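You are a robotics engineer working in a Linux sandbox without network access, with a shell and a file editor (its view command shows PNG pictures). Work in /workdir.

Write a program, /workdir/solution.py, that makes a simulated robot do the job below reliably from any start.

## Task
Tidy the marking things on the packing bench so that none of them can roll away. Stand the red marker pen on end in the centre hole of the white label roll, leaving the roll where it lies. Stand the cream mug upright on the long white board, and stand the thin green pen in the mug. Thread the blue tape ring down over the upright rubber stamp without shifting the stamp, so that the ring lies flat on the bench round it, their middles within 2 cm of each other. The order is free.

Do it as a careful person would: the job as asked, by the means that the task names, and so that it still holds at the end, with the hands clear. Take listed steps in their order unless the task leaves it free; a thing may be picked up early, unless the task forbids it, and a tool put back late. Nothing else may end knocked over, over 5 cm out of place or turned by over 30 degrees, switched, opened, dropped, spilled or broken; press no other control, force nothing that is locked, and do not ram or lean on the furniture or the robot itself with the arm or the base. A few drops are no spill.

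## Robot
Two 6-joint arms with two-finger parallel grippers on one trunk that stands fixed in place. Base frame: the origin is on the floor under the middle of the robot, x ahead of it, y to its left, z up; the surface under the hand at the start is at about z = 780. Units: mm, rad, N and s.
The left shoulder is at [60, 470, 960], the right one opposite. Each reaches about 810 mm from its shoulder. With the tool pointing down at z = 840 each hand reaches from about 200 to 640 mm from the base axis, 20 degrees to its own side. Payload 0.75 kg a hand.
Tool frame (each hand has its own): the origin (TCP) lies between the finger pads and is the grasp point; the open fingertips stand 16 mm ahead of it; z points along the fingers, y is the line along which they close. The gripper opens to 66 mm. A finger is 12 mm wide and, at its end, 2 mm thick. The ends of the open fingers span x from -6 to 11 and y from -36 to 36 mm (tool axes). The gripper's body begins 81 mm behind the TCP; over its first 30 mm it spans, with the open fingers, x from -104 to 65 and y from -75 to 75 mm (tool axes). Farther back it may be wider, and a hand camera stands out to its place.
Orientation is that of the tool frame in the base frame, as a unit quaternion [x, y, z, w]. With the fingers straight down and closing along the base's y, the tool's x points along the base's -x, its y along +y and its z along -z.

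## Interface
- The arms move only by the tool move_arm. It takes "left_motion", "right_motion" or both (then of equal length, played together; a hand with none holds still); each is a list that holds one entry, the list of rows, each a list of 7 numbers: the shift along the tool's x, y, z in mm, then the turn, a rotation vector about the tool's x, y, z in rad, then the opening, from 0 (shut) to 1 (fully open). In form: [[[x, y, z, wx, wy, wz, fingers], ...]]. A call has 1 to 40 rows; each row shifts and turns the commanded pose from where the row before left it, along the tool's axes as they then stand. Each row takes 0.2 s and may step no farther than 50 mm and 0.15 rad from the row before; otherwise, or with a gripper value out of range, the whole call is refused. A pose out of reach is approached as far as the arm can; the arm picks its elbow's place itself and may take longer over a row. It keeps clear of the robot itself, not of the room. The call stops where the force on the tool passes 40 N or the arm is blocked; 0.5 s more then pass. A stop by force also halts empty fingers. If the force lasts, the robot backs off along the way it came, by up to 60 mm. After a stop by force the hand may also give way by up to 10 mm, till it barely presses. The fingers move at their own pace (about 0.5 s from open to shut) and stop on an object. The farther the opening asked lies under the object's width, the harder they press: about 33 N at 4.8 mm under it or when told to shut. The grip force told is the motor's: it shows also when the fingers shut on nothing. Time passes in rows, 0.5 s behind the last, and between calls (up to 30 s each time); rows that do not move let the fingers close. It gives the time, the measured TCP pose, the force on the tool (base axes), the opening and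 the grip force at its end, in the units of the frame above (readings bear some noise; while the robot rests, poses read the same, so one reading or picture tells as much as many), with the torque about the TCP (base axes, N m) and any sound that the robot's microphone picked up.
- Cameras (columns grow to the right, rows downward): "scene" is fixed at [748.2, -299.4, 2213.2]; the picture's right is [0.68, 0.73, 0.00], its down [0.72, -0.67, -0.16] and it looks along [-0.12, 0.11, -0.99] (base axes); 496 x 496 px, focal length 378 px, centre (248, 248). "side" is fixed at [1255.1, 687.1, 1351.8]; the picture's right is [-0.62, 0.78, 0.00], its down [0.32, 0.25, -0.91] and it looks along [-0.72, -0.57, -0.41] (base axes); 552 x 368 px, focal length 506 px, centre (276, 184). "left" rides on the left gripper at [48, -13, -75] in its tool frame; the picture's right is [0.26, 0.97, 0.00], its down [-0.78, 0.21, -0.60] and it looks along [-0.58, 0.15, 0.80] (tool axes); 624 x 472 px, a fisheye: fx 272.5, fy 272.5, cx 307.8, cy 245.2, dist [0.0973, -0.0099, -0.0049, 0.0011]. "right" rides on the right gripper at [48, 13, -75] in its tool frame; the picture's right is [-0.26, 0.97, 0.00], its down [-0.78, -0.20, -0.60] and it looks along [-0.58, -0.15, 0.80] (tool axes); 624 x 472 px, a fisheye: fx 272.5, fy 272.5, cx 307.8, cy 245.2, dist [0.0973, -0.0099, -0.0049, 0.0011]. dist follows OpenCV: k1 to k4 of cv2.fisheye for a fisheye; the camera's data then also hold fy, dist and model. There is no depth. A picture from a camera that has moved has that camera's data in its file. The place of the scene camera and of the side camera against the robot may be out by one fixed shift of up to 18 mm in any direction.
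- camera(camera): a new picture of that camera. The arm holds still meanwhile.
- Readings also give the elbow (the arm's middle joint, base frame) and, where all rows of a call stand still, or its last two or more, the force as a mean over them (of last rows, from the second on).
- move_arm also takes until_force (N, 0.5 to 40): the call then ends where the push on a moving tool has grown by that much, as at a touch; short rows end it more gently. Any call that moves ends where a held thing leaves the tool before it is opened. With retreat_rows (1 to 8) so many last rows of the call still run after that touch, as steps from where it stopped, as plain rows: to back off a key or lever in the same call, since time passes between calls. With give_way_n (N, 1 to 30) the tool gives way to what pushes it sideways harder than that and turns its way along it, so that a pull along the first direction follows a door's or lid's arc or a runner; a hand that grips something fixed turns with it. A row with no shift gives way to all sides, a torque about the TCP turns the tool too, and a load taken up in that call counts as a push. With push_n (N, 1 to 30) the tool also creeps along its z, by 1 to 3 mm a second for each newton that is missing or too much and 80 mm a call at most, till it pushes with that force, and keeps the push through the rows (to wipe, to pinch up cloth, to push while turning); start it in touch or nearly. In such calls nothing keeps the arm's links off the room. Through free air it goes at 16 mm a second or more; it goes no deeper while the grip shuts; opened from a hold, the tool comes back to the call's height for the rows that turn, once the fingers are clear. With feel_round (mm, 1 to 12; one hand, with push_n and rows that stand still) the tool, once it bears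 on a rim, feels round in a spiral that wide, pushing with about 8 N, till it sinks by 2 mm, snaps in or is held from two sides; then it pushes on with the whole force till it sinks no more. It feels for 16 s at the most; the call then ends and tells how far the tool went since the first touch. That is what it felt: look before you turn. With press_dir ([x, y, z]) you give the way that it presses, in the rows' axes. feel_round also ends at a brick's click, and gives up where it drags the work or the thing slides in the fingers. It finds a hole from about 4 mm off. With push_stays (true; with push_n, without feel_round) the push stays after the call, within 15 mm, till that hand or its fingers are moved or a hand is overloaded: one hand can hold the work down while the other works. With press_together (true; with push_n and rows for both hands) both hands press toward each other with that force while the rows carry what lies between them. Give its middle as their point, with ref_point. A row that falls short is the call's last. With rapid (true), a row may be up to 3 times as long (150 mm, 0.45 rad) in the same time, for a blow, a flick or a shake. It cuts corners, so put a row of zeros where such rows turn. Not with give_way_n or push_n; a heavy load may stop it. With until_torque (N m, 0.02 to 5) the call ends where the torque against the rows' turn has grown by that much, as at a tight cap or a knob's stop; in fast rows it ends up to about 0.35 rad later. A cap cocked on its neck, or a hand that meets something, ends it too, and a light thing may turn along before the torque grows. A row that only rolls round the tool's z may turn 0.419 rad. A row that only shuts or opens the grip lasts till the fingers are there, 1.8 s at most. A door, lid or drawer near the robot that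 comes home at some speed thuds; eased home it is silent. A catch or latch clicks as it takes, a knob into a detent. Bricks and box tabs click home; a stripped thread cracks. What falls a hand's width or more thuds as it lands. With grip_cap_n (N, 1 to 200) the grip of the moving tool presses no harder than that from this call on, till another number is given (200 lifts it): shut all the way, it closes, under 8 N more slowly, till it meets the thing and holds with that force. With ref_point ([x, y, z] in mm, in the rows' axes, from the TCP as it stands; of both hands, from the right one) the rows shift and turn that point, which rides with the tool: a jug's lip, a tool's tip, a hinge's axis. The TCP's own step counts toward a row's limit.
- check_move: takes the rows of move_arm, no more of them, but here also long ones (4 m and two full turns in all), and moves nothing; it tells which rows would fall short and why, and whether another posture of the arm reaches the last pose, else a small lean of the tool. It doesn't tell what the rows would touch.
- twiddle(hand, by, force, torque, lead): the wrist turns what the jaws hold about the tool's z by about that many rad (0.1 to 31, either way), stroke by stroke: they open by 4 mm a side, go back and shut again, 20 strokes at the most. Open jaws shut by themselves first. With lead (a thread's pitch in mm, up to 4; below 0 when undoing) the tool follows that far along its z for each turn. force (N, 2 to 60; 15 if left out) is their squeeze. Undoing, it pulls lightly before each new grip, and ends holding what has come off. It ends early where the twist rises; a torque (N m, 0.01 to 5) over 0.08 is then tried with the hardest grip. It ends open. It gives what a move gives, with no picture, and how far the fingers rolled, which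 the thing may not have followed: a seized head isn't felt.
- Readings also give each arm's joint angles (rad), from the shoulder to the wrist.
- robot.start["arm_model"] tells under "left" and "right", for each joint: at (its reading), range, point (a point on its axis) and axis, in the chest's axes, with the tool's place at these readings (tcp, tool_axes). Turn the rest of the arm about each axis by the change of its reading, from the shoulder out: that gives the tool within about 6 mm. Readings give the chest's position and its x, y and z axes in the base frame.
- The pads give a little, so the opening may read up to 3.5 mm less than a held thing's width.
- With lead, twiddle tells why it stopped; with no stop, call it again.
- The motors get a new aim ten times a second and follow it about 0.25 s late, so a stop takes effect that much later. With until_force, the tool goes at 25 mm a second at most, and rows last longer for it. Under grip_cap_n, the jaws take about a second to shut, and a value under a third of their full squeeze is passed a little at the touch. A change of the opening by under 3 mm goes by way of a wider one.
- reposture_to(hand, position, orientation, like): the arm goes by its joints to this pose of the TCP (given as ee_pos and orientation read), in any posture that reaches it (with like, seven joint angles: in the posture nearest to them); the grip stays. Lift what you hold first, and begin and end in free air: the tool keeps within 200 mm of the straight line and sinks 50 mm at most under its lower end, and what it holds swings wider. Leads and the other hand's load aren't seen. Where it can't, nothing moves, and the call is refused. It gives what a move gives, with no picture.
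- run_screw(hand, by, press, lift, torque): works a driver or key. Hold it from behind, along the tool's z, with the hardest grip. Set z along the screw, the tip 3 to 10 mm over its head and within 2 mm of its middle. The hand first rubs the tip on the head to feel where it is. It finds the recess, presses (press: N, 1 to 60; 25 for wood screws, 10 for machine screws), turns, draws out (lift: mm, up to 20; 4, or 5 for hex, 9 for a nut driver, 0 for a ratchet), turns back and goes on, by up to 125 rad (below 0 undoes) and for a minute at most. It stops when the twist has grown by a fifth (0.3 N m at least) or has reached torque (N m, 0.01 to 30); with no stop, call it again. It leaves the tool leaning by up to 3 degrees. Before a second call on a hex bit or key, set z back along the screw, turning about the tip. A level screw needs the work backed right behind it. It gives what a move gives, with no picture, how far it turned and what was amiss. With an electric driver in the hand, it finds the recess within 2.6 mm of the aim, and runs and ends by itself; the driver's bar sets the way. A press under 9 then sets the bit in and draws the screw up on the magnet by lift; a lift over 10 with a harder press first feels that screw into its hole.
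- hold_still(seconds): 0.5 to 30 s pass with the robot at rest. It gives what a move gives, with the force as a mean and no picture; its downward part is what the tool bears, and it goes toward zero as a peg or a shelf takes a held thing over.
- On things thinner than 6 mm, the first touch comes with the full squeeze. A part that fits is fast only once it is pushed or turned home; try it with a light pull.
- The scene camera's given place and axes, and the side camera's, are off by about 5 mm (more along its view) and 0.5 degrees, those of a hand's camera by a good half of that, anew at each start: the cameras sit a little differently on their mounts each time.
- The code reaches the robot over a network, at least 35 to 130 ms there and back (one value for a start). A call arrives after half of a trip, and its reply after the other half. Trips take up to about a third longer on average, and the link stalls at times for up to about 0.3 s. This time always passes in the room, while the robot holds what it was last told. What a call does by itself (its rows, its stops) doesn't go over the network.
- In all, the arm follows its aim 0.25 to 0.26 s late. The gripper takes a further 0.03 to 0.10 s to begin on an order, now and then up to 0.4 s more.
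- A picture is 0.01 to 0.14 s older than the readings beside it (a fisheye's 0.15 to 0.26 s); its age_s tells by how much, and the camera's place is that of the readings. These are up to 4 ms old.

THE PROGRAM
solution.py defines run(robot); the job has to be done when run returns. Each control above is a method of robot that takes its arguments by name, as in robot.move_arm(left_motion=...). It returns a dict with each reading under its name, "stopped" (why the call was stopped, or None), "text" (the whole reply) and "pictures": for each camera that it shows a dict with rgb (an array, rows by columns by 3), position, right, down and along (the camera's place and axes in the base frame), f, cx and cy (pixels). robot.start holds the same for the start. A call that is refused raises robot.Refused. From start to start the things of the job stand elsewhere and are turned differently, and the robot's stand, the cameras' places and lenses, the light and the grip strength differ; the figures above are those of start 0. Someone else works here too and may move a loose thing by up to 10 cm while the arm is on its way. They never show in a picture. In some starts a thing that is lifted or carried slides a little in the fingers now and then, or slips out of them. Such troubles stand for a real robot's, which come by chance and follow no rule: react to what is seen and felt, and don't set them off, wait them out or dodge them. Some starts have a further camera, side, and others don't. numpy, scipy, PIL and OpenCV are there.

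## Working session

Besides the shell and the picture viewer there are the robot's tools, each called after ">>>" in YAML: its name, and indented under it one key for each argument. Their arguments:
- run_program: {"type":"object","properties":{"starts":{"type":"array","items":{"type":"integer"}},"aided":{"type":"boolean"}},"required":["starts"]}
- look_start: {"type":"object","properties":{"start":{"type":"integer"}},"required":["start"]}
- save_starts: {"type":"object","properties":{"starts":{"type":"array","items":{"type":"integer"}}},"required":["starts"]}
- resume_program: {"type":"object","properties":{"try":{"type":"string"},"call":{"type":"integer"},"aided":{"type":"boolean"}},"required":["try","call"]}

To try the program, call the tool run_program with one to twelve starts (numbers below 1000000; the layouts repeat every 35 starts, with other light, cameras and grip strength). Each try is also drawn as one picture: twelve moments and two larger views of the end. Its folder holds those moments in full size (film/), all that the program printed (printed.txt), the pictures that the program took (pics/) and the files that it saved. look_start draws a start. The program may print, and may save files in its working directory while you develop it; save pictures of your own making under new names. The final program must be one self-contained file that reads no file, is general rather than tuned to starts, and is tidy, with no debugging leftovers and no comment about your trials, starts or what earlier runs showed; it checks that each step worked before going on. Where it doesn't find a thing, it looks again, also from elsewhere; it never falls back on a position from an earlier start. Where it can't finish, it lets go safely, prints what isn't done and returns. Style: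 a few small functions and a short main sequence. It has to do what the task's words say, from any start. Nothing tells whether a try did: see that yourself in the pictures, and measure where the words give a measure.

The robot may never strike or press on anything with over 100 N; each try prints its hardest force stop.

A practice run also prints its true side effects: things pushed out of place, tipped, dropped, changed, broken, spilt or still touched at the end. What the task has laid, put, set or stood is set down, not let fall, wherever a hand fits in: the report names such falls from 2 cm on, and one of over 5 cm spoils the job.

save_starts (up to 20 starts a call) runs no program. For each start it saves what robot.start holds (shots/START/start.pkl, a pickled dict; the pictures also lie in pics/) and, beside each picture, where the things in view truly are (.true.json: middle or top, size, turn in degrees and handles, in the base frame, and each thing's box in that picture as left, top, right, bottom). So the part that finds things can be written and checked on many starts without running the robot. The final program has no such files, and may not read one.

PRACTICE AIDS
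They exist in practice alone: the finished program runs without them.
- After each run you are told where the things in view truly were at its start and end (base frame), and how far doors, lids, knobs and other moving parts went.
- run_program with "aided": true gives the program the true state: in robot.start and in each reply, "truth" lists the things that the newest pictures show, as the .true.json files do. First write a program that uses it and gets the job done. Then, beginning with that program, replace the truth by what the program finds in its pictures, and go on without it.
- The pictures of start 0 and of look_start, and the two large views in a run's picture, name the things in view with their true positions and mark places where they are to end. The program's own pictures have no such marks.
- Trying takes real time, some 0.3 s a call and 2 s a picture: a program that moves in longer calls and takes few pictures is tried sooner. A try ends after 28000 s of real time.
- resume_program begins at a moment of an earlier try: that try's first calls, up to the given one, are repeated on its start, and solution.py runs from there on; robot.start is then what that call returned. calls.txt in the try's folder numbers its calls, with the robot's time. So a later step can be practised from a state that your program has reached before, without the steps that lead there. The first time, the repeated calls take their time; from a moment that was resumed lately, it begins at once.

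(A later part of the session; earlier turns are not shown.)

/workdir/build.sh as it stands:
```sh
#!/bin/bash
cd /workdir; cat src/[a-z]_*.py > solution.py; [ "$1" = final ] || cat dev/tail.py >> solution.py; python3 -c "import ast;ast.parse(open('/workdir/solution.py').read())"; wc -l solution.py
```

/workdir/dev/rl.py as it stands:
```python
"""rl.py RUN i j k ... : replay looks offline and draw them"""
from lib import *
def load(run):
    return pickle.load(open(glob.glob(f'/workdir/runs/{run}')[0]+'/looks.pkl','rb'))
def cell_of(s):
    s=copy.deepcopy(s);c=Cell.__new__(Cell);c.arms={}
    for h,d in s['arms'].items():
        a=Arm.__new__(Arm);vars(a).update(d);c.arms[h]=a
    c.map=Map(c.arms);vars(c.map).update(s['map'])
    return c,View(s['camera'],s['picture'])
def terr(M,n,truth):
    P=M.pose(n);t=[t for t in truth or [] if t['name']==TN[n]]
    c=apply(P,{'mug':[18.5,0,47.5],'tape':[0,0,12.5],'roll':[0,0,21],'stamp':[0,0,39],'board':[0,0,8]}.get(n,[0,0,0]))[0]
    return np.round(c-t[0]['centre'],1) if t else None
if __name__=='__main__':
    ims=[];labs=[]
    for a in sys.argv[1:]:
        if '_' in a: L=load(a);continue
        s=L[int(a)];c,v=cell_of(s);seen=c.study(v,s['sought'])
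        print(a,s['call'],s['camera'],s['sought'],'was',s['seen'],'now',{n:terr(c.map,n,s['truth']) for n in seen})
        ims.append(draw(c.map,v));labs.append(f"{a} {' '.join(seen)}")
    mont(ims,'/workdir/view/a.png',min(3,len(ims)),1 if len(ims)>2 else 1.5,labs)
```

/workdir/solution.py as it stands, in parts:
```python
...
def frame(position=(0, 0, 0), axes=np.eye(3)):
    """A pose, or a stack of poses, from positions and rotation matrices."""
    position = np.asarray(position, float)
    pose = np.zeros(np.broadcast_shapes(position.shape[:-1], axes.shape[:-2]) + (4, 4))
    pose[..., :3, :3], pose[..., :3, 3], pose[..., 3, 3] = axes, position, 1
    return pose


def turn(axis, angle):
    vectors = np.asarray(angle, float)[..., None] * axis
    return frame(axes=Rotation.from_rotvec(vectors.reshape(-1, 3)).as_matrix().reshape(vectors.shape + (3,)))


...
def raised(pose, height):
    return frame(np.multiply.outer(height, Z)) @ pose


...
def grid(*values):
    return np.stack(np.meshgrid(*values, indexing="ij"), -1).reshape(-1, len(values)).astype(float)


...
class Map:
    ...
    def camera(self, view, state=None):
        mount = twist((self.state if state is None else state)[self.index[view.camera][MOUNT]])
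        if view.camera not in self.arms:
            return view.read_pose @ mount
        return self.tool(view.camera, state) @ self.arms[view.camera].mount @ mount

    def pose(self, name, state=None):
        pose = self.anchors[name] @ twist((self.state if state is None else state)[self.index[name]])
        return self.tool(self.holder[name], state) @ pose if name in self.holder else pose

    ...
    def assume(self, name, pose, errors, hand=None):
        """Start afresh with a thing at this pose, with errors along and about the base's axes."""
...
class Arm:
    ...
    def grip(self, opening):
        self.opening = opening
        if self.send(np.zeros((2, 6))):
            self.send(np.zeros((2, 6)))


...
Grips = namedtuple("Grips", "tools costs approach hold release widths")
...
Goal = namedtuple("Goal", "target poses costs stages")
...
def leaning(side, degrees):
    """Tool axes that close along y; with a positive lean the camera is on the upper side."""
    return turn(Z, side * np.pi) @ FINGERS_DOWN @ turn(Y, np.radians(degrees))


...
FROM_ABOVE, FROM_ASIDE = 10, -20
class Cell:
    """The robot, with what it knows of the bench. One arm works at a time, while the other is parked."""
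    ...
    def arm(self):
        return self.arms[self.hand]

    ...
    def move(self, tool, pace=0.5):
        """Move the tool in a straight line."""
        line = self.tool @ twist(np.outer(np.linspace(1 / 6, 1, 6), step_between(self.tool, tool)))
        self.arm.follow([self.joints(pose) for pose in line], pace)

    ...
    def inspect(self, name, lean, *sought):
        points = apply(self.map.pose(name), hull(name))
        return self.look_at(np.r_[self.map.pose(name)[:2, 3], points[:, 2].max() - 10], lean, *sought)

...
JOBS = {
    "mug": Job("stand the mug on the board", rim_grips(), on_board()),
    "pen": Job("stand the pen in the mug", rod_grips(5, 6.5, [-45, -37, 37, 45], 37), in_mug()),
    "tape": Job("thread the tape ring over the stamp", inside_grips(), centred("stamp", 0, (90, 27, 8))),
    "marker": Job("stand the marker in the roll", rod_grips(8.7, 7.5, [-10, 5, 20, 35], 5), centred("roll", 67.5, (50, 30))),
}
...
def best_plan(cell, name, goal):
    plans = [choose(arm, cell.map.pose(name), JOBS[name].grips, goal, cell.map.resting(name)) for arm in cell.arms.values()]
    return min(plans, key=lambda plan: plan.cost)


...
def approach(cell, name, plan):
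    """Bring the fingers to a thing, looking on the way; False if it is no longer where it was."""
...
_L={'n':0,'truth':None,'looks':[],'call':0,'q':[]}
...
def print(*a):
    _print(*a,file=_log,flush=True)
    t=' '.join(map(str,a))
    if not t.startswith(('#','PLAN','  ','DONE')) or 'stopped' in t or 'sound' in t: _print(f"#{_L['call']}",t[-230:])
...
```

```bash
cd /workdir && python3 dev/log.py 007_start2 0 45; python3 dev/log.py 007_start9 0 30
```

```text
#0 LOOK0 scene ['tape', 'roll', 'stamp', 'marker', 'mug', 'board', 'pen'] fNone mug q0.94 [10. -14.4 0.5] tilt 0/0|board q1.0 [9.6 -11. -1.] tilt 0/0 MISSED ['pen']
#0 LOOK1 left ['tape', 'roll', 'stamp', 'marker', 'mug', 'board', 'pen'] f1.0 mug q0.98 [-3.3 -11.8 0.6] tilt 0/0|board q0.98 [1.8 -9.7 -1.] tilt 0/0MISSED ['tape']
#0 LOOK2 right ['tape', 'roll', 'stamp', 'marker', 'mug', 'board', 'pen'] f0.98 mug q0.96 [3. -3. 0.6] tilt 0/0|board q1.0 [8.5 1.7 -1.] tilt 0/0
#1 r look_at/use/park/travel p[264,-561,1040] F[10,-4,6] w=65.9 
#2 l prepare/insp/travel p[332,283,1055] F[14,-9,5] w=65.9 
#3 LOOK3 left ['mug'] f1.0 mug q0.94 [2.3 -1.4 0.7] tilt 0/0|board q0.98 [7.1 2.2 -1.] tilt 0/0
PLAN left board 3.68 lean -60 [-0.23 0.44 2.02 -0.92 1.41 2.52] grip [-37. -4. 94.] -> [754. 227. 889.] -60 [-0.43 0.99 0.86 0.91 0.43 -1.07] 1.1s
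PLAN none right board 0.0s
#4 l pick/approach/travel p[344,278,939] F[2,0,6] w=35.9 
#5 LOOK4 left [] f0.75 mug q0.8 [-2.7 -1.1 0.9] tilt 0/0
#6 l pick/approach/move p[313,250,906] F[5,0,4] w=35.9  miss [-0.3 2.1 0.1]
#7 LOOK5 left [] f0.77 mug q0.76 [-2.7 -0.1 1.] tilt 0/0
#8 l pick/approach/move p[313,249,873] F[5,0,6] w=35.9  miss [0.8 -0.3 -0.3]
#9 LOOK6 left [] fNone mug q0.85 [-2.7 0.4 1.1] tilt 0/0
#10 l pick/grip p[313,249,873] F[2,2,8] w=9.2 
#11 l pick/move p[312,249,892] F[-2,1,-14] w=5.5  miss [-1.8 0.6 -6.8]
#12 LOOK7 left [] fNone mug* q0.71 [13.7 24.7 3.2] tilt 2/14
PLAN left board 1.62 lean -59 [-0.23 0.37 2.04 -0.93 1.42 2.4] grip [-36. -8. 96.] -> [739. 218. 892.] -61 [-0.46 0.95 0.95 1.1 0.44 -1.24] 0.0s
#13 l place/lower/travel p[739,208,930] F[5,-3,2] w=5.5 
#14 LOOK8 left [] f0.58 mug* q0.79 [-34.2 5. 2.1] tilt 1/15 
#15 l lower/insp/travel p[718,197,907] F[-22,13,2] w=5.5 STOP@5
#16 l lower/insp/travel p[716,196,908] F[-20,12,1] w=5.5 STOP@5
#17 l lower/insp/travel p[712,194,907] F[-20,12,2] w=5.5 STOP@5
#18 l lower/insp/travel p[705,188,913] F[-21,12,0] w=5.5 STOP@6
While trying to stand the mug on the board: the left arm STOP@6
#19 l recover/move p[706,189,927] F[16,-8,-19] w=5.5  miss [1.1 1. -25.8]
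PLAN left None 3.38 lean -53 [-0.52 0.86 0.93 0.71 0.6 -0.92] grip [-36. -9. 95.] -> [375. 5. 875.] -61 [-1.26 0.65 1.6 1.4 0.92 -2.03] 0.0s
#20 l recover/place/lower/travel p[700,186,921] F[-18,12,-3] w=5.5 STOP@3
#21 l recover/place/lower/travel p[696,184,919] F[-18,12,-3] w=5.5 STOP@5
#22 l recover/place/lower/travel p[696,184,919] F[-20,12,-4] w=5.5 STOP@5
#23 l recover/place/lower/travel p[691,180,919] F[-19,12,-3] w=5.5 STOP@5
Giving up: the left arm STOP@5
Not done: stand the mug on the board
Not done: stand the pen in the mug
Not done: thread the tape ring over the stamp
Not done: stand the marker in the roll

#0 LOOK0 scene ['tape', 'roll', 'stamp', 'marker', 'mug', 'board', 'pen'] fNone mug q0.98 [17.4 3.4 0.5] tilt 0/0|board q1.0 [14.8 1.6 -1.] tilt 0/0
#0 LOOK1 left ['tape', 'roll', 'stamp', 'marker', 'mug', 'board', 'pen'] f1.0 mug q0.81 [4.3 -3. 0.6] tilt 0/0|board q0.97 [5.9 -3.4 -1.] tilt 0/0
#0 LOOK2 right ['tape', 'roll', 'stamp', 'marker', 'mug', 'board', 'pen'] f1.0 board q0.99 [6.3 -2.4 -1.] tilt 0/0MISSED ['mug']
#1 r look_at/use/park/travel p[269,-555,1036] F[13,-4,6] w=65.9 
#2 l prepare/insp/travel p[319,441,1053] F[13,-1,5] w=65.9 
#3 LOOK3 left ['mug'] f1.0 mug q0.8 [2.7 -1.6 0.6] tilt 0/0 
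PLAN left board 4.3 lean -60 [0.32 0.33 2.23 -0.88 1.38 2.63] grip [-36. 8. 94.] -> [704. 118. 890.] -60 [-0.57 0.97 0.91 0.86 0.36 -0.99] 0.8s
PLAN none right board 0.0s
#4 l pick/approach/travel p[338,441,940] F[2,1,6] w=35.9 
#5 LOOK4 left [] f0.65 mug q0.8 [3. -1.7 0.7] tilt 0/0|board q0.96 [6. -2.2 -0.9] tilt 0/0
#6 l pick/approach/move p[330,400,911] F[2,3,5] w=35.9  miss [-0.4 0.8 0.2]
#7 LOOK5 left [] f0.68 mug q0.78 [2.9 -1.5 0.8] tilt 0/0|board q0.98 [6.4 -1.9 -0.9] tilt 0/0
#8 l approach/settle/move p[331,399,910] F[6,3,0] w=35.9  miss [0.7 -0.1 -0.1]
#9 l pick/approach/move p[330,397,879] F[3,2,5] w=35.9  miss [0.2 -1.3 1.2]
#10 LOOK6 left [] fNone mug q0.84 [3.1 -1.4 0.9] tilt 0/0|board q0.96 [6.4 -1.9 -0.9] tilt 0/0 
#11 l pick/grip p[330,397,879] F[0,2,8] w=9.5 
#12 l pick/move p[329,398,900] F[0,-1,-9] w=0.0  miss [-0.5 -0. -3.4]
#13 LOOK7 left [] fNone board q0.96 [6.8 -2.1 -0.9] tilt 0/0 MISSED ['mug']
While trying to stand the mug on the board: the mug is not in the hand
#14 l recover/let_go/grip p[330,398,901] F[-3,-2,-1] w=28.1 
#15 l recover/let_go/move p[328,398,949] F[1,-2,-10] w=28.1  miss [-0.4 0.6 -0.]
DONE? mug False
#16 LOOK8 left ['mug'] f0.78 mug q0.77 [15.3 -16.2 0.6] tilt 0/0|board q0.98 [7.3 -2.4 -0.8] tilt 0/0
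#17 l prepare/insp/travel p[259,391,1059] F[2,0,-5] w=28.1 
#18 LOOK9 left ['mug'] f0.68 mug q0.92 [3.8 -2.8 0.7] tilt 0/0 
PLAN left board 4.31 lean -60 [-0.82 0.36 2.18 0.86 1.41 -2.62] grip [-37. 4. 94.] -> [673. 68. 890.] -60 [-0.49 0.98 0.88 -0.92 0.42 1.08] 1.1s
PLAN none right board 0.0s
#19 l pick/approach/travel p[323,346,940] F[-6,10,1] w=35.9 
#20 LOOK10 left [] f0.95 mug q0.69 [2.7 -2.4 0.7] tilt 0/0 
#21 l pick/approach/move p[334,393,912] F[0,-3,5] w=35.9  miss [-0.1 -0.5 1.2]
#22 LOOK11 left [] f0.97 mug q0.72 [2.4 -2.4 0.7] tilt 0/0 
#23 l approach/settle/move p[334,394,910] F[6,-8,-3] w=35.9  miss [0.9 -0.3 -0.2]
#24 l pick/approach/move p[332,395,878] F[0,-3,5] w=35.9  miss [-0.5 -0.1 0.3]
#25 LOOK12 left [] fNone mug q0.93 [2.8 -2.5 0.7] tilt 0/0 
#26 l pick/grip p[332,395,878] F[-1,-2,8] w=10.0 
#27 l pick/move p[331,396,898] F[0,0,-12] w=7.0  miss [-1. 1.3 -5.3]
#28 LOOK13 left [] fNone mug* q0.75 [1.9 -6. -1.1] tilt 8/7 
PLAN left board 3.15 lean -62 [-0.83 0.31 2.16 0.84 1.5 -2.64] grip [-33. 10. 95.] -> [663. 61. 891.] -52 [-0.52 0.99 0.78 -0.55 0.55 0.72] 0.0s
#29 l place/lower/travel p[658,62,910] F[4,-3,4] w=5.4 
#30 LOOK14 left [] f0.67 MISSED ['mug']
```

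```bash
cd /workdir && python3 dev/log.py 007_start9 29 60; grep -n "stopped" runs/007_start2/log.txt | head -3; tail -40 runs/005_start2/solution.py; head -60 runs/005_start2/printed.txt | cut -c1-220
```

```text
#29 l place/lower/travel p[658,62,910] F[4,-3,4] w=5.4 
#30 LOOK14 left [] f0.67 MISSED ['mug']
#31 l lower/insp/travel p[657,83,899] F[-27,14,-1] w=5.4 STOP@5
#32 l lower/insp/travel p[660,92,900] F[-24,12,-2] w=5.4 STOP@5
#33 l lower/insp/travel p[660,94,899] F[-24,12,-2] w=5.4 STOP@5
#34 l lower/insp/travel p[661,97,902] F[-27,14,-3] w=5.4 STOP@5
While trying to stand the mug on the board: the left arm STOP@5
#35 l recover/move p[660,98,916] F[20,-10,-17] w=5.4  miss [-0.6 -0.2 -27.]
PLAN left None 2.68 lean -45 [-0.48 0.94 0.74 -0.41 0.77 0.54] grip [-33. 10. 95.] -> [282. -20. 875.] -53 [-0.89 0.54 1.71 -1.27 0.79 1.95] 0.0s
#36 l recover/place/lower/travel p[652,94,912] F[-25,13,-4] w=5.4 STOP@4
#37 l recover/place/lower/travel p[648,93,909] F[-18,9,-2] w=5.4 STOP@5
#38 l recover/place/lower/travel p[648,94,907] F[-8,5,-1] w=5.4 STOP@4
#39 l recover/place/lower/travel p[645,92,907] F[-4,2,-2] w=5.4 STOP@4
Giving up: the left arm STOP@4
Not done: stand the mug on the board
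Not done: stand the pen in the mug
Not done: thread the tape ring over the stamp
Not done: stand the marker in the roll

24:#15 t=49.2 l lower/inspect/look_at/travel n=9 p=[717.9, 197.3, 906.9] F=[-21.5, 12.8, 2.3] w=5.5 gf=30.6 stopped in row 5 (left hand): the force on the tool passed its limit at 40 N (the readings are from after the stop); the commanded pose is now the measured one 
25:#16 t=50.7 l lower/inspect/look_at/travel n=10 p=[715.8, 196.5, 908.1] F=[-20.1, 11.7, 1.1] w=5.5 gf=30.7 stopped in row 5 (left hand): the force on the tool passed its limit at 40 N (the readings are from after the stop); the commanded pose is now the measured one 
26:#17 t=52.4 l lower/inspect/look_at/travel n=10 p=[711.6, 194.1, 906.8] F=[-20.1, 12.2, 1.8] w=5.5 gf=31.1 stopped in row 5 (left hand): the force on the tool passed its limit at 40 N (the readings are from after the stop); the commanded pose is now the measured one 
        try:
            cell.park("left" if job.hand == "right" else "right")
            place(cell, job.hand, name, pick(cell, job.hand, name))
        except Trouble as trouble:
            print(trouble)
            cell.look(job.hand)
            cell.look("scene")
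            cell.arms[job.hand].grip(GRIP_OPENING)
            cell.map.forget(name)
            cell.move(job.hand, raised(cell.map.tool(job.hand), 80))

import pickle
np.set_printoptions(precision=2,suppress=True,linewidth=200)
def run(robot):
    log=[];rng=np.random.default_rng(1)
    class R:
        start=robot.start
        def move_arm(s,**k):
            s.r=robot.move_arm(**k);return s.r
    r=R();arms={h:Arm(r,h) for h in('left','right')}
    def line(a,P,pace=1):
        try: a.follow(np.linspace(a.q,inverse(a.shoulder,P),9)[1:],pace)
        except Trouble as e: print(e)
    def rec(a,tag): log.append((tag,a.hand,a.command.copy(),a.q.copy(),dict(r.r)))
    line(arms['right'],frame([400,-250,960])@FINGERS_DOWN)
    a=arms['left'];a.follow(np.linspace(a.q,[-0.34,0.6,1.5,-1.5,1.47,2.2],20)[1:])
    for h in arms:
        a=arms[h];c0=a.command.copy();rec(a,'rand')
        for i in range(45):
            c=c0+rng.normal(size=6)*np.array([7,28,13,7,7,7])*1e-3
            qs=[a.command+(c-a.command)*f for f in (0,.22,.78,1,1)];a.command=c;a.send(a.rows(qs));rec(a,'rand')
    line(arms['right'],frame([300,-500,1000])@FINGERS_DOWN)
    a=arms['left']
    P=lambda D:frame(a.shoulder*[1,1,0]+[D*np.cos(-.5),D*np.sin(-.5),930])@turn(Z,-.5)@leaning(0,-50)
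    line(a,raised(P(600),60))
    for D in [660,680,700,710,720,730,735,740,745,750,745,740,735,730,720,710,700,680,660]:
        line(a,P(D),.4);rec(a,'far');print(D,a.q,a.pose[:3,3]-P(D)[:3,3],r.r['left_contact_force'],round(norm(r.r['left_contact_force'])))
    for D in [720,600,735,600,748,600]:
        line(a,P(D),.7);rec(a,'far');print(D,a.q,a.pose[:3,3]-P(D)[:3,3],r.r['left_contact_force'],round(norm(r.r['left_contact_force'])))
    pickle.dump(log,open('log.pkl','wb'))
660 [-0.5   0.64  1.3   0.02  0.33 -0.02] [-0.8  -1.48 -2.3 ] [-16.3, 10.7, 0.6] 20
680 [-0.5   0.72  1.15  0.01  0.41 -0.02] [ 0.94  0.61 -1.1 ] [-21.3, 11.1, -0.7] 24
700 [-0.5   0.8   1.01 -0.    0.46 -0.  ] [ 0.29 -1.7  -1.2 ] [-23.4, 13.3, -0.5] 27
710 [-0.5   0.83  0.93 -0.    0.5   0.01] [0.22 1.99 0.1 ] [-25.8, 13.2, -0.5] 29
720 [-0.5   0.89  0.83 -0.01  0.55  0.01] [-0.16 -0.81 -0.3 ] [-26.8, 14.9, -0.9] 31
730 [-0.5   0.95  0.72 -0.    0.6  -0.01] [-0.04 -0.12 -0.4 ] [-28.5, 15.9, -1.6] 33
735 [-0.5   0.99  0.64  0.01  0.64 -0.  ] [-0.02 -0.52 -0.4 ] [-30.6, 17.8, -2.3] 35
740 [-0.5   1.03  0.56 -0.    0.68  0.  ] [0.99 0.47 0.4 ] [-31.5, 16.6, -1.1] 36
745 [-0.5   1.07  0.48  0.    0.72 -0.  ] [-0.2  -0.23  0.  ] [-29.8, 17.2, -1.9] 34
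750 [-0.5   1.12  0.38 -0.    0.77  0.  ] [-1.39  0.57  0.  ] [-25.3, 12.8, -0.6] 28
745 [-0.5   1.08  0.46  0.01  0.73 -0.01] [ 0.6  -1.13  2.9 ] [33.1, -17.9, -1.6] 38
the left arm stopped: stopped in row 4 (left hand): the force on the tool passed its limit at 40 N (the readings are from after the stop); the commanded pose is now the measured one
740 [-0.5   1.02  0.57 -0.    0.68 -0.  ] [0.29 1.87 0.1 ] [-25.7, 14.5, -3.2] 30
the left arm stopped: stopped in row 5 (left hand): the force on the tool passed its limit at 40 N (the readings are from after the stop); the commanded pose is now the measured one
735 [-0.5   0.99  0.67 -0.    0.63  0.01] [ -1.02   1.18 -11.  ] [-20.9, 12.1, -3.6] 24
730 [-0.5   0.96  0.71  0.    0.6  -0.  ] [ 0.26 -0.62 -5.2 ] [35.1, -18.5, -0.6] 40
720 [-0.5   0.88  0.85 -0.    0.54  0.01] [-0.46  0.89  0.4 ] [30.4, -17.8, -0.1] 35
710 [-0.5   0.84  0.92 -0.01  0.51  0.01] [0.62 0.09 0.6 ] [30.3, -15.6, -1.2] 34
700 [-0.5   0.79  1.01 -0.    0.46 -0.  ] [-0.41 -0.4   0.6 ] [27.4, -13.6, -0.6] 31
680 [-0.5   0.71  1.17  0.01  0.39 -0.01] [0.04 1.21 0.3 ] [22.3, -13.4, -2.7] 26
660 [-0.5   0.64  1.29 -0.01  0.33  0.  ] [ 0.5  -1.78  1.2 ] [21.6, -11.0, -3.2] 24
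720 [-0.5   0.89  0.84 -0.01  0.55  0.01] [-0.56  1.89 -2.2 ] [-27.7, 14.2, -1.9] 31
600 [-0.5   0.45  1.62  0.02  0.2  -0.02] [ 0.35 -1.94  3.  ] [17.1, -10.5, -3.7] 20
735 [-0.5   0.99  0.64 -0.    0.64  0.02] [ 0.28 -0.02 -3.2 ] [-31.3, 15.6, -1.6] 35
600 [-0.5   0.44  1.64  0.01  0.18 -0.01] [-1.35 -0.14  3.9 ] [17.0, -9.7, -3.3] 20
748 [-0.5   1.13  0.38 -0.02  0.77  0.02] [ 1.07 -0.29 -3.1 ] [-20.3, 10.3, -0.2] 23
600 [-0.5   0.44  1.63  0.01  0.18 -0.  ] [-0.05 -0.54  4.5 ] [17.4, -9.6, -3.5] 20
```

```bash
cd /workdir && ./build.sh && cat >> solution.py <<'E'

def _run(robot):
    cell=Cell(robot);cell.inspect('mug',FROM_ABOVE,'mug')
    odd=cell.map.pose('mug')[0,3]<455
    for ln,dx,dz in ([(45,-3,8),(45,-3,16),(45,-3,24),(45,5,8),(45,5,16),(45,-9,14),(45,-3,2),(45,12,8)] if odd else [(55,-3,8),(55,-3,16),(55,-3,24),(55,5,8),(55,5,16),(55,5,0),(55,12,8),(30,-3,16)]):
        bearing, side = grid(np.arange(60, 301, 20), [0, 1]).T
        tools = turn(Z, np.radians(bearing - 90)) @ frame([0, 36, 95]) @ leaning(side, 0*side-ln) @ frame([dx, 0, dz])
        JOBS['mug']=JOBS['mug']._replace(grips=Grips(tools,((bearing - 180) / 100) ** 2,36,0,32,(2.5,16)))
        P=cell.map.pose('mug');home=frame([*P[:2,3],780])@turn(Z,np.arctan2(P[1,0],P[0,0]))
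        G=Goal(None,home[None],np.zeros(1),(25,))
        plan=best_plan(cell,'mug',G)
        if plan.grip is None or not approach(cell,'mug',plan): print('no');continue
        cell.arm.grip(0);w=[cell.arm.width];T=cell.tool;tl=[]
        def tr():
            robot.camera(camera='left');t=[t for t in _L['truth'] if t['name']=='mug'][0];tl.append((t['tilt'],t['foot_top_z'][0],round(cell.arm.pose[2,3]-t['centre'][2])));w.append(cell.arm.width)
        tr()
        cell.move(raised(T,25),.4);tr()
        for k in range(2): cell.move(frame([40,0,25])@T,.7);cell.move(frame([0,0,25])@T,.7)
        tr()
        print('EXP',ln,dx,dz,plan.grip[:3,3].round(),w,tl)
        cell.move(T,.3);cell.arm.grip(32);cell.move(raised(T,70))
        cell.map.assume('mug',home,(10,10,.3,.003,.003,.15));cell.inspect('mug',FROM_ABOVE,'mug')
E
```

```text
1181 solution.py
```

>>> run_program:
  starts: [10,0]
  aided: true

```text
start 10: the program ran to its end; ended at 267 s after 169 calls; force stops 0; side effects: none; picture: runs/009_start10/film.png
truly, at the start (base frame, mm): marker pen middle [295.0, 184.0, 789.0], turned -141.0 degrees; large label roll middle [403.0, 70.0, 801.0], turned -92.0 degrees; mug middle [421.0, 394.0, 827.0], turned -150.0 degrees; stop board middle [701.0, 106.0, 788.0], turned -161.0 degrees; pen middle [274.0, 26.0, 785.0], turned -61.0 degrees; masking tape middle [450.0, -197.0, 792.0], turned 94.0 degrees; packing bench top top [550.0, -390.0, 780.0], turned -90.0 degrees; rubber stamp middle [400.0, -59.0, 819.0], turned -90.0 degrees; backing paper strip middle [485.0, 50.0, 780.0], its own corners [[457.0, 132.0, 780.0], [484.0, -36.0, 781.0], [513.0, -32.0, 781.0], [487.0, 136.0, 780.0]], 100% lying open
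truly, at the end (base frame, mm): marker pen middle [295.0, 184.0, 789.0], turned -141.0 degrees; large label roll middle [403.0, 70.0, 801.0], turned -92.0 degrees; mug middle [506.0, 388.0, 827.0], turned -55.0 degrees; stop board middle [701.0, 106.0, 788.0], turned -161.0 degrees; pen middle [274.0, 26.0, 785.0], turned -61.0 degrees; masking tape middle [450.0, -197.0, 792.0], turned 94.0 degrees; packing bench top top [550.0, -390.0, 780.0], turned -90.0 degrees
#18 EXP 45 -3 8 [-36.   8.  91.] [5.9, 5.9, 5.5, 5.5] [(2, 780.0, 57), (2, 793.0, 61), (3, 803.0, 62)]
#38 EXP 45 -3 16 [-29.  25.  86.] [8.2, 8.2, 7.0, 7.0] [(4, 779.0, 50), (1, 796.0, 54), (2, 805.0, 54)]
#58 EXP 45 -3 24 [-15.  38.  80.] [9.8, 9.8, 7.4, 7.4] [(4, 778.0, 45), (7, 790.0, 47), (8, 798.0, 48)]
#79 EXP 45 5 8 [-29. -22.  86.] [7.0, 7.0, 6.6, 6.6] [(1, 780.0, 40), (2, 793.0, 42), (2, 803.0, 40)]
#101 EXP 45 5 16 [-33. -17.  80.] [9.8, 9.8, 7.4, 7.4] [(3, 779.0, 31), (10, 784.0, 37), (10, 794.0, 36)]
#122 EXP 45 -9 14 [-38. -11.  91.] [5.9, 5.9, 5.5, 5.5] [(4, 778.0, 38), (2, 796.0, 42), (3, 804.0, 41)]
#143 EXP 45 -3 2 [-35.  -9.  96.] [4.7, 4.7, 4.7, 4.7] [(1, 780.0, 46), (2, 792.0, 48), (1, 805.0, 48)]
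#164 EXP 45 12 8 [-33. -15.  81.] [8.2, 8.2, 6.2, 6.2] [(5, 778.0, 32), (8, 782.0, 39), (9, 798.0, 36)]
picks None

start 0: the program ran to its end; ended at 187 s after 110 calls; force stops 0; side effects: none; picture: runs/009_start0/film.png
truly, at the start (base frame, mm): marker pen middle [236.0, 150.0, 789.0], turned -104.0 degrees; large label roll middle [361.0, 46.0, 801.0], turned -70.0 degrees; mug middle [480.0, 424.0, 827.0], turned 81.0 degrees; stop board middle [730.0, 118.0, 788.0], turned -66.0 degrees; pen middle [313.0, -84.0, 785.0], turned -54.0 degrees; masking tape middle [435.0, -300.0, 792.0], turned -25.0 degrees; packing bench top top [550.0, -440.0, 780.0], turned -90.0 degrees; rubber stamp middle [441.0, -140.0, 819.0], turned -90.0 degrees; backing paper strip middle [485.0, 0.0, 780.0], its own corners [[457.0, 82.0, 780.0], [484.0, -86.0, 781.0], [513.0, -82.0, 781.0], [487.0, 86.0, 780.0]], 100% lying open
truly, at the end (base frame, mm): marker pen middle [236.0, 150.0, 789.0], turned -104.0 degrees; large label roll middle [361.0, 46.0, 801.0], turned -70.0 degrees; mug middle [567.0, 375.0, 829.0], turned 0.0 degrees; stop board middle [730.0, 118.0, 788.0], turned -66.0 degrees; pen middle [313.0, -84.0, 785.0], turned -54.0 degrees; masking tape middle [435.0, -300.0, 792.0], turned -25.0 degrees; packing bench top top [550.0, -440.0, 780.0], turned -90.0 degrees
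truly, parts that move: cartoner's emergency stop slides from 0 (shut) to 8 (open) mm: 0 at the start, 0 to 0 on the way, 0 at the end
#19 EXP 55 -3 8 [-22. -29.  93.] [8.0, 8.0, 5.5, 5.5] [(3, 779.0, 50), (7, 788.0, 52), (8, 794.0, 52)]
#40 EXP 55 -3 16 [-37.  12.  88.] [9.8, 9.8, 5.4, 5.4] [(1, 780.0, 41), (14, 786.0, 43), (15, 793.0, 42)]
#48 no
#64 EXP 55 5 8 [-30.  20.  86.] [9.8, 9.8, 8.0, 7.9] [(4, 779.0, 38), (6, 789.0, 42), (7, 796.0, 40)]
#74 no
#82 no
#90 no
#105 EXP 30 -3 16 [-21. -31.  83.] [5.5, 5.5, 5.4, 5.3] [(3, 780.0, 39), (2, 794.0, 41), (3, 803.0, 42)]
picks None
```

```bash
cd /workdir && python3 dev/log.py 009_start0 40 84 | cut -c1-200
```

```text
#41 l _run/move p[481,379,877] F[0,0,10] w=5.4  miss [3.2 -0.2 8.4]
#42 l _run_module_as_main/_run_code/<module>/_run/grip p[481,378,878] F[-1,-1,1] w=32.4 
#43 l _run/move p[477,381,933] F[-1,-2,-11] w=32.4  miss [-1.2 0.9 -5.3]
#44 l _run/insp/travel p[468,399,1058] F[0,0,-8] w=32.4 
#45 LOOK11 left ['mug'] f1.0 board q0.98 [-1. -4.6 -0.2] tilt 0/0 MISSED ['mug']
PLAN left None 0.19 lean -55 [0.11 0.34 2.18 -1.55 0.8 2.36] grip [-41. 7. 84.] -> [482. 373. 864.] -55 [0.11 0.34 2.18 -1.55 0.8 2.36] 0.0s
PLAN none right None 0.0s
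#46 l _run/approach/travel p[455,402,928] F[3,0,7] w=36.4 
#47 LOOK12 left [] f0.98 mug q0.78 [-13.3 13.5 -1.3] tilt 0/2|board q0.9 [-0.9 -1.6 -0.3] tilt 0/0
#48 l _run/approach/move p[476,372,930] F[-14,0,2] w=36.4  miss [-2.5 2.7 -2.2]
no
PLAN left None 0.19 lean -55 [0.07 0.37 2.12 -1.54 0.79 2.31] grip [-30. 20. 86.] -> [496. 360. 866.] -55 [0.07 0.37 2.12 -1.53 0.79 2.3] 0.0s
PLAN none right None 0.0s
#49 l _run/approach/travel p[472,388,930] F[6,-2,2] w=36.4 
#50 LOOK13 left [] f1.0 mug q0.85 [-13.1 12.7 -1.3] tilt 0/2|board q0.94 [-1. -1.3 -0.3] tilt 0/0 
#51 l _run/approach/move p[490,356,896] F[-14,0,4] w=36.4  miss [-2.3 1.1 -1.4]
#52 LOOK14 left [] f0.98 mug q0.83 [-13. 12.5 -1.3] tilt 1/2|board q0.77 [-1.3 -1. -0.4] tilt 0/0 
#53 l approach/settle/move p[492,355,897] F[-9,1,-1] w=36.4  miss [-0.3 0.2 0.3]
#54 l _run/approach/move p[494,354,868] F[4,0,6] w=36.4  miss [2.1 0.1 3.4]
#55 LOOK15 left [] f0.58 mug q0.76 [-12.9 12.4 -1.2] tilt 1/2 
#56 l _run_module_as_main/_run_code/<module>/_run/grip p[494,354,868] F[-4,1,6] w=9.8 
#58 l _run/move p[491,356,882] F[-2,0,-14] w=8.0  miss [-2.9 0.5 -11.]
#60 l _run/move p[534,355,897] F[-15,-1,2] w=8.0  miss [-0. 0.5 4.6]
#61 l _run/move p[495,354,891] F[17,0,-10] w=7.9  miss [1.8 -1.1 -1.5]
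#62 l _run/move p[532,356,895] F[-15,-1,0] w=7.9  miss [-2. 1.4 2.]
#63 l _run/move p[496,354,890] F[15,0,-10] w=7.9  miss [2.1 -0.6 -2.6]
EXP 55 5 8 [-30. 20. 86.] [9.8, 9.8, 8.0, 7.9] [(4, 779.0, 38), (6, 789.0, 42), (7, 796.0, 40)]
#65 l _run/move p[495,354,873] F[3,0,4] w=7.9  miss [1.4 -1.1 5.4]
#66 l _run_module_as_main/_run_code/<module>/_run/grip p[495,353,873] F[-1,-2,0] w=31.9 
#67 l _run/move p[494,355,935] F[-1,-2,-10] w=31.9  miss [-0.3 -0.4 -2.]
#68 l _run/insp/travel p[491,370,1059] F[-16,6,-7] w=31.9 
#69 LOOK16 left ['mug'] f0.95 mug q0.93 [-15.5 9.9 -1.1] tilt 0/2|board q0.98 [-1.3 -0. -0.5] tilt 0/0 
PLAN left None 0.22 lean -55 [-0.52 0.5 1.89 1.49 0.75 -2.16] grip [-21. -31. 82.] -> [555. 342. 862.] -55 [-0.52 0.5 1.89 1.49 0.75 -2.16] 0.0s
PLAN none right None 0.0s
#70 l _run/approach/travel p[523,314,940] F[2,-2,6] w=35.9 
#71 LOOK17 left [] f0.62 mug q0.83 [-15.8 9.4 -1.1] tilt 0/2|board q0.97 [-1.6 0.2 -0.6] tilt 0/0 
#72 l _run/approach/move p[555,333,897] F[-14,6,3] w=35.9  miss [-3.6 -2.1 -4.]
#73 LOOK18 left [] f0.72 board q0.97 [-1.5 0.1 -0.6] tilt 0/0 
#74 l _run/approach/move p[558,336,937] F[-1,0,-10] w=35.9  miss [0.5 0.2 -3.2]
no
PLAN left None 0.2 lean -55 [-0.55 0.46 1.92 1.46 0.77 -2.15] grip [-29. -21. 91.] -> [543. 336. 871.] -55 [-0.55 0.46 1.92 1.45 0.77 -2.15] 0.0s
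PLAN none right None 0.0s
#75 l _run/approach/travel p[511,312,945] F[14,-9,-6] w=35.9 
#76 LOOK19 left [] f0.62 mug q0.8 [-16.1 9.4 -1.1] tilt 0/2|board q0.99 [-1.7 0.2 -0.6] tilt 0/0 
#77 l _run/approach/move p[543,328,908] F[-12,6,4] w=35.9  miss [-3.4 -0.7 -1.5]
#78 LOOK20 left [] f0.63 mug q0.67 [-16.5 9.6 -1.1] tilt 0/2|board q0.97 [-1.9 0.2 -0.7] tilt 0/0 
#79 l approach/settle/move p[547,327,910] F[-1,-1,-5] w=35.9  miss [1.1 -1.7 0.2]
#80 l _run/approach/move p[547,329,879] F[1,-2,6] w=35.9  miss [1.6 0.4 2.5]
#81 LOOK21 left [] fNone board q1.0 [-1.9 0.1 -0.7] tilt 0/0 
#82 l _run/approach/move p[544,332,943] F[-1,2,-9] w=35.9  miss [-1.5 1.9 -5.1]
no
PLAN left None 0.21 lean -55 [-0.55 0.49 1.92 1.5 0.77 -2.2] grip [-28. -23. 81.] -> [545. 337. 861.] -55 [-0.54 0.49 1.91 1.48 0.77 -2.18] 0.0s
PLAN none right None 0.0s
#83 l _run/approach/travel p[513,311,932] F[15,-9,-6] w=35.9 
#84 LOOK22 left [] f0.62 mug q0.77 [-16.6 9.7 -1.] tilt 1/2|board q1.0 [-2. 0.2 -0.7] tilt 0/0 
```

```bash
cd /workdir && python3 dev/rl.py 009_start0 11 12 16 18 21 22; python3 dev/log.py 009_start0 18 40 | cut -c1-160; python3 - <<'E'
import pickle
L=pickle.load(open('/workdir/runs/009_start0/looks.pkl','rb'))
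for i in range(3,18):
    print(i,[(t['centre'],t['yaw'],t['tilt'],t['foot_top_z'],t['handles']) for t in L[i]['truth'] if t['name']=='mug'])
E
```

```text
11 45 left ['mug'] was {'marker', 'board'} now {'marker': array([ 1.6, -3.6, -0.4]), 'board': array([-1. , -4.6, -0.2])}
12 47 left [] was {'pen', 'board', 'tape', 'stamp', 'roll', 'mug'} now {'pen': array([ 1. , -1.7,  0.1]), 'board': array([-0.9, -1.6, -0.3]), 'tape': array([ 1.2, -3.8,  0.5]), 'stamp': None, 'mug': array([-13.3,  13.5,  -1.3]), 'roll': array([ 0.2, -3. , -0.2])}
16 69 left ['mug'] was {'marker', 'mug', 'board'} now {'marker': array([ 1.5, -2.5, -0.4]), 'mug': array([-15.5,   9.9,  -1.1]), 'board': array([-1.3, -0. , -0.5])}
18 73 left [] was {'board'} now {'board': array([-1.5,  0.1, -0.6])}
21 81 left [] was {'board'} now {'board': array([-1.9,  0.1, -0.7])}
22 84 left [] was {'mug', 'board'} now {'mug': array([-16.6,   9.7,  -1. ]), 'board': array([-2. ,  0.2, -0.7])}
#18 l _run/move p[506,369,903] F[15,-7,-12] w=5.5  miss [1.2 -0.2 -1.1]
EXP 55 -3 8 [-22. -29. 93.] [8.0, 8.0, 5.5, 5.5] [(3, 779.0, 50), (7, 788.0, 52), (8, 794.0, 52)]
#20 l _run/move p[507,368,885] F[1,-2,5] w=5.5  miss [1.6 -0.7 6.2]
#21 l _run_module_as_main/_run_code/<module>/_run/grip p[507,368,886] F[2,-2,4] w=32.5 
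#22 l _run/move p[503,370,947] F[-2,1,-10] w=32.5  miss [-1.7 0.3 -2.2]
#23 l _run/insp/travel p[459,438,1052] F[-1,-1,-10] w=32.5 
#24 LOOK7 left ['mug'] f0.97 mug q0.89 [-7. -2. 0.7] tilt 0/0 
PLAN left None 0.18 lean -55 [0.13 0.32 2.19 -1.53 0.82 2.34] grip [-37. 12. 88.] -> [478. 378. 868.] -55 [0.13 0.32 2.19 -1.53 0.82 2.34] 0.0s
PLAN none right None 0.0s
#25 l _run/approach/travel p[450,412,932] F[0,0,6] w=36.5 
#26 LOOK8 left [] f0.95 mug q0.85 [-4.8 -1. 0.8] tilt 0/0|board q1.0 [-1.7 -4.6 -0.1] tilt 0/0
#27 l _run/approach/move p[474,380,899] F[-13,0,4] w=36.5  miss [-2.4 2.1 -1.2]
#28 LOOK9 left [] f0.97 mug q0.87 [-5. -0.6 0.8] tilt 0/0|board q0.88 [-1.5 -4.3 -0.1] tilt 0/0 
#29 l approach/settle/move p[476,379,898] F[-13,-1,3] w=36.5  miss [0.4 0.5 -0.5]
#30 l _run/approach/move p[476,377,868] F[0,1,6] w=36.5  miss [1.3 -0.7 1.5]
#31 LOOK10 left [] f0.58 mug q0.91 [-4.4 -0.8 0.9] tilt 0/0|board q0.69 [-1. -4.6 -0.2] tilt 0/0 
#32 l _run_module_as_main/_run_code/<module>/_run/grip p[478,379,869] F[-4,2,7] w=9.8 
#34 l _run/move p[475,379,885] F[-1,0,-14] w=5.4  miss [-2.5 0.3 -8.7]
#36 l _run/move p[518,380,899] F[-15,-1,0] w=5.4  miss [0.4 0.5 5.2]
#37 l _run/move p[479,377,892] F[12,1,-11] w=5.4  miss [1.3 -2.3 -1.9]
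#38 l _run/move p[517,381,896] F[-16,-1,1] w=5.4  miss [-1.3 1.7 1.7]
#39 l _run/move p[478,378,892] F[15,1,-9] w=5.4  miss [0.5 -1.4 -1.8]
EXP 55 -3 16 [-37. 12. 88.] [9.8, 9.8, 5.4, 5.4] [(1, 780.0, 41), (14, 786.0, 43), (15, 793.0, 42)]
3 [([480.0, 424.0, 827.0], 81.0, 0, [780.0, 875.0], [[488.0, 477.0, 835.0]])]
4 [([480.0, 424.0, 827.0], 81.0, 0, [780.0, 875.0], [[488.0, 477.0, 835.0]])]
5 [([480.0, 424.0, 827.0], 81.0, 0, [780.0, 875.0], [[488.0, 477.0, 835.0]])]
6 [([480.0, 424.0, 827.0], 81.0, 0, [780.0, 875.0], [[488.0, 477.0, 835.0]])]
7 [([511.0, 431.0, 827.0], 60.0, 0, [780.0, 875.0], [[538.0, 477.0, 835.0]])]
8 [([511.0, 431.0, 827.0], 60.0, 0, [780.0, 875.0], [[538.0, 477.0, 835.0]])]
9 [([511.0, 431.0, 827.0], 60.0, 0, [780.0, 875.0], [[538.0, 477.0, 835.0]])]
10 [([511.0, 431.0, 827.0], 60.0, 0, [780.0, 875.0], [[538.0, 477.0, 835.0]])]
11 [([542.0, 387.0, 829.0], 20.0, 2, [779.0, 878.0], [[592.0, 406.0, 838.0]])]
12 [([542.0, 387.0, 829.0], 20.0, 2, [779.0, 878.0], [[592.0, 406.0, 838.0]])]
13 [([542.0, 387.0, 829.0], 20.0, 2, [779.0, 878.0], [[592.0, 406.0, 838.0]])]
14 [([542.0, 387.0, 829.0], 20.0, 2, [779.0, 878.0], [[592.0, 406.0, 838.0]])]
15 [([542.0, 387.0, 829.0], 20.0, 2, [779.0, 878.0], [[592.0, 406.0, 838.0]])]
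16 [([550.0, 378.0, 829.0], 17.0, 2, [779.0, 879.0], [[601.0, 393.0, 839.0]])]
17 [([550.0, 378.0, 829.0], 17.0, 2, [779.0, 879.0], [[601.0, 393.0, 839.0]])]
```

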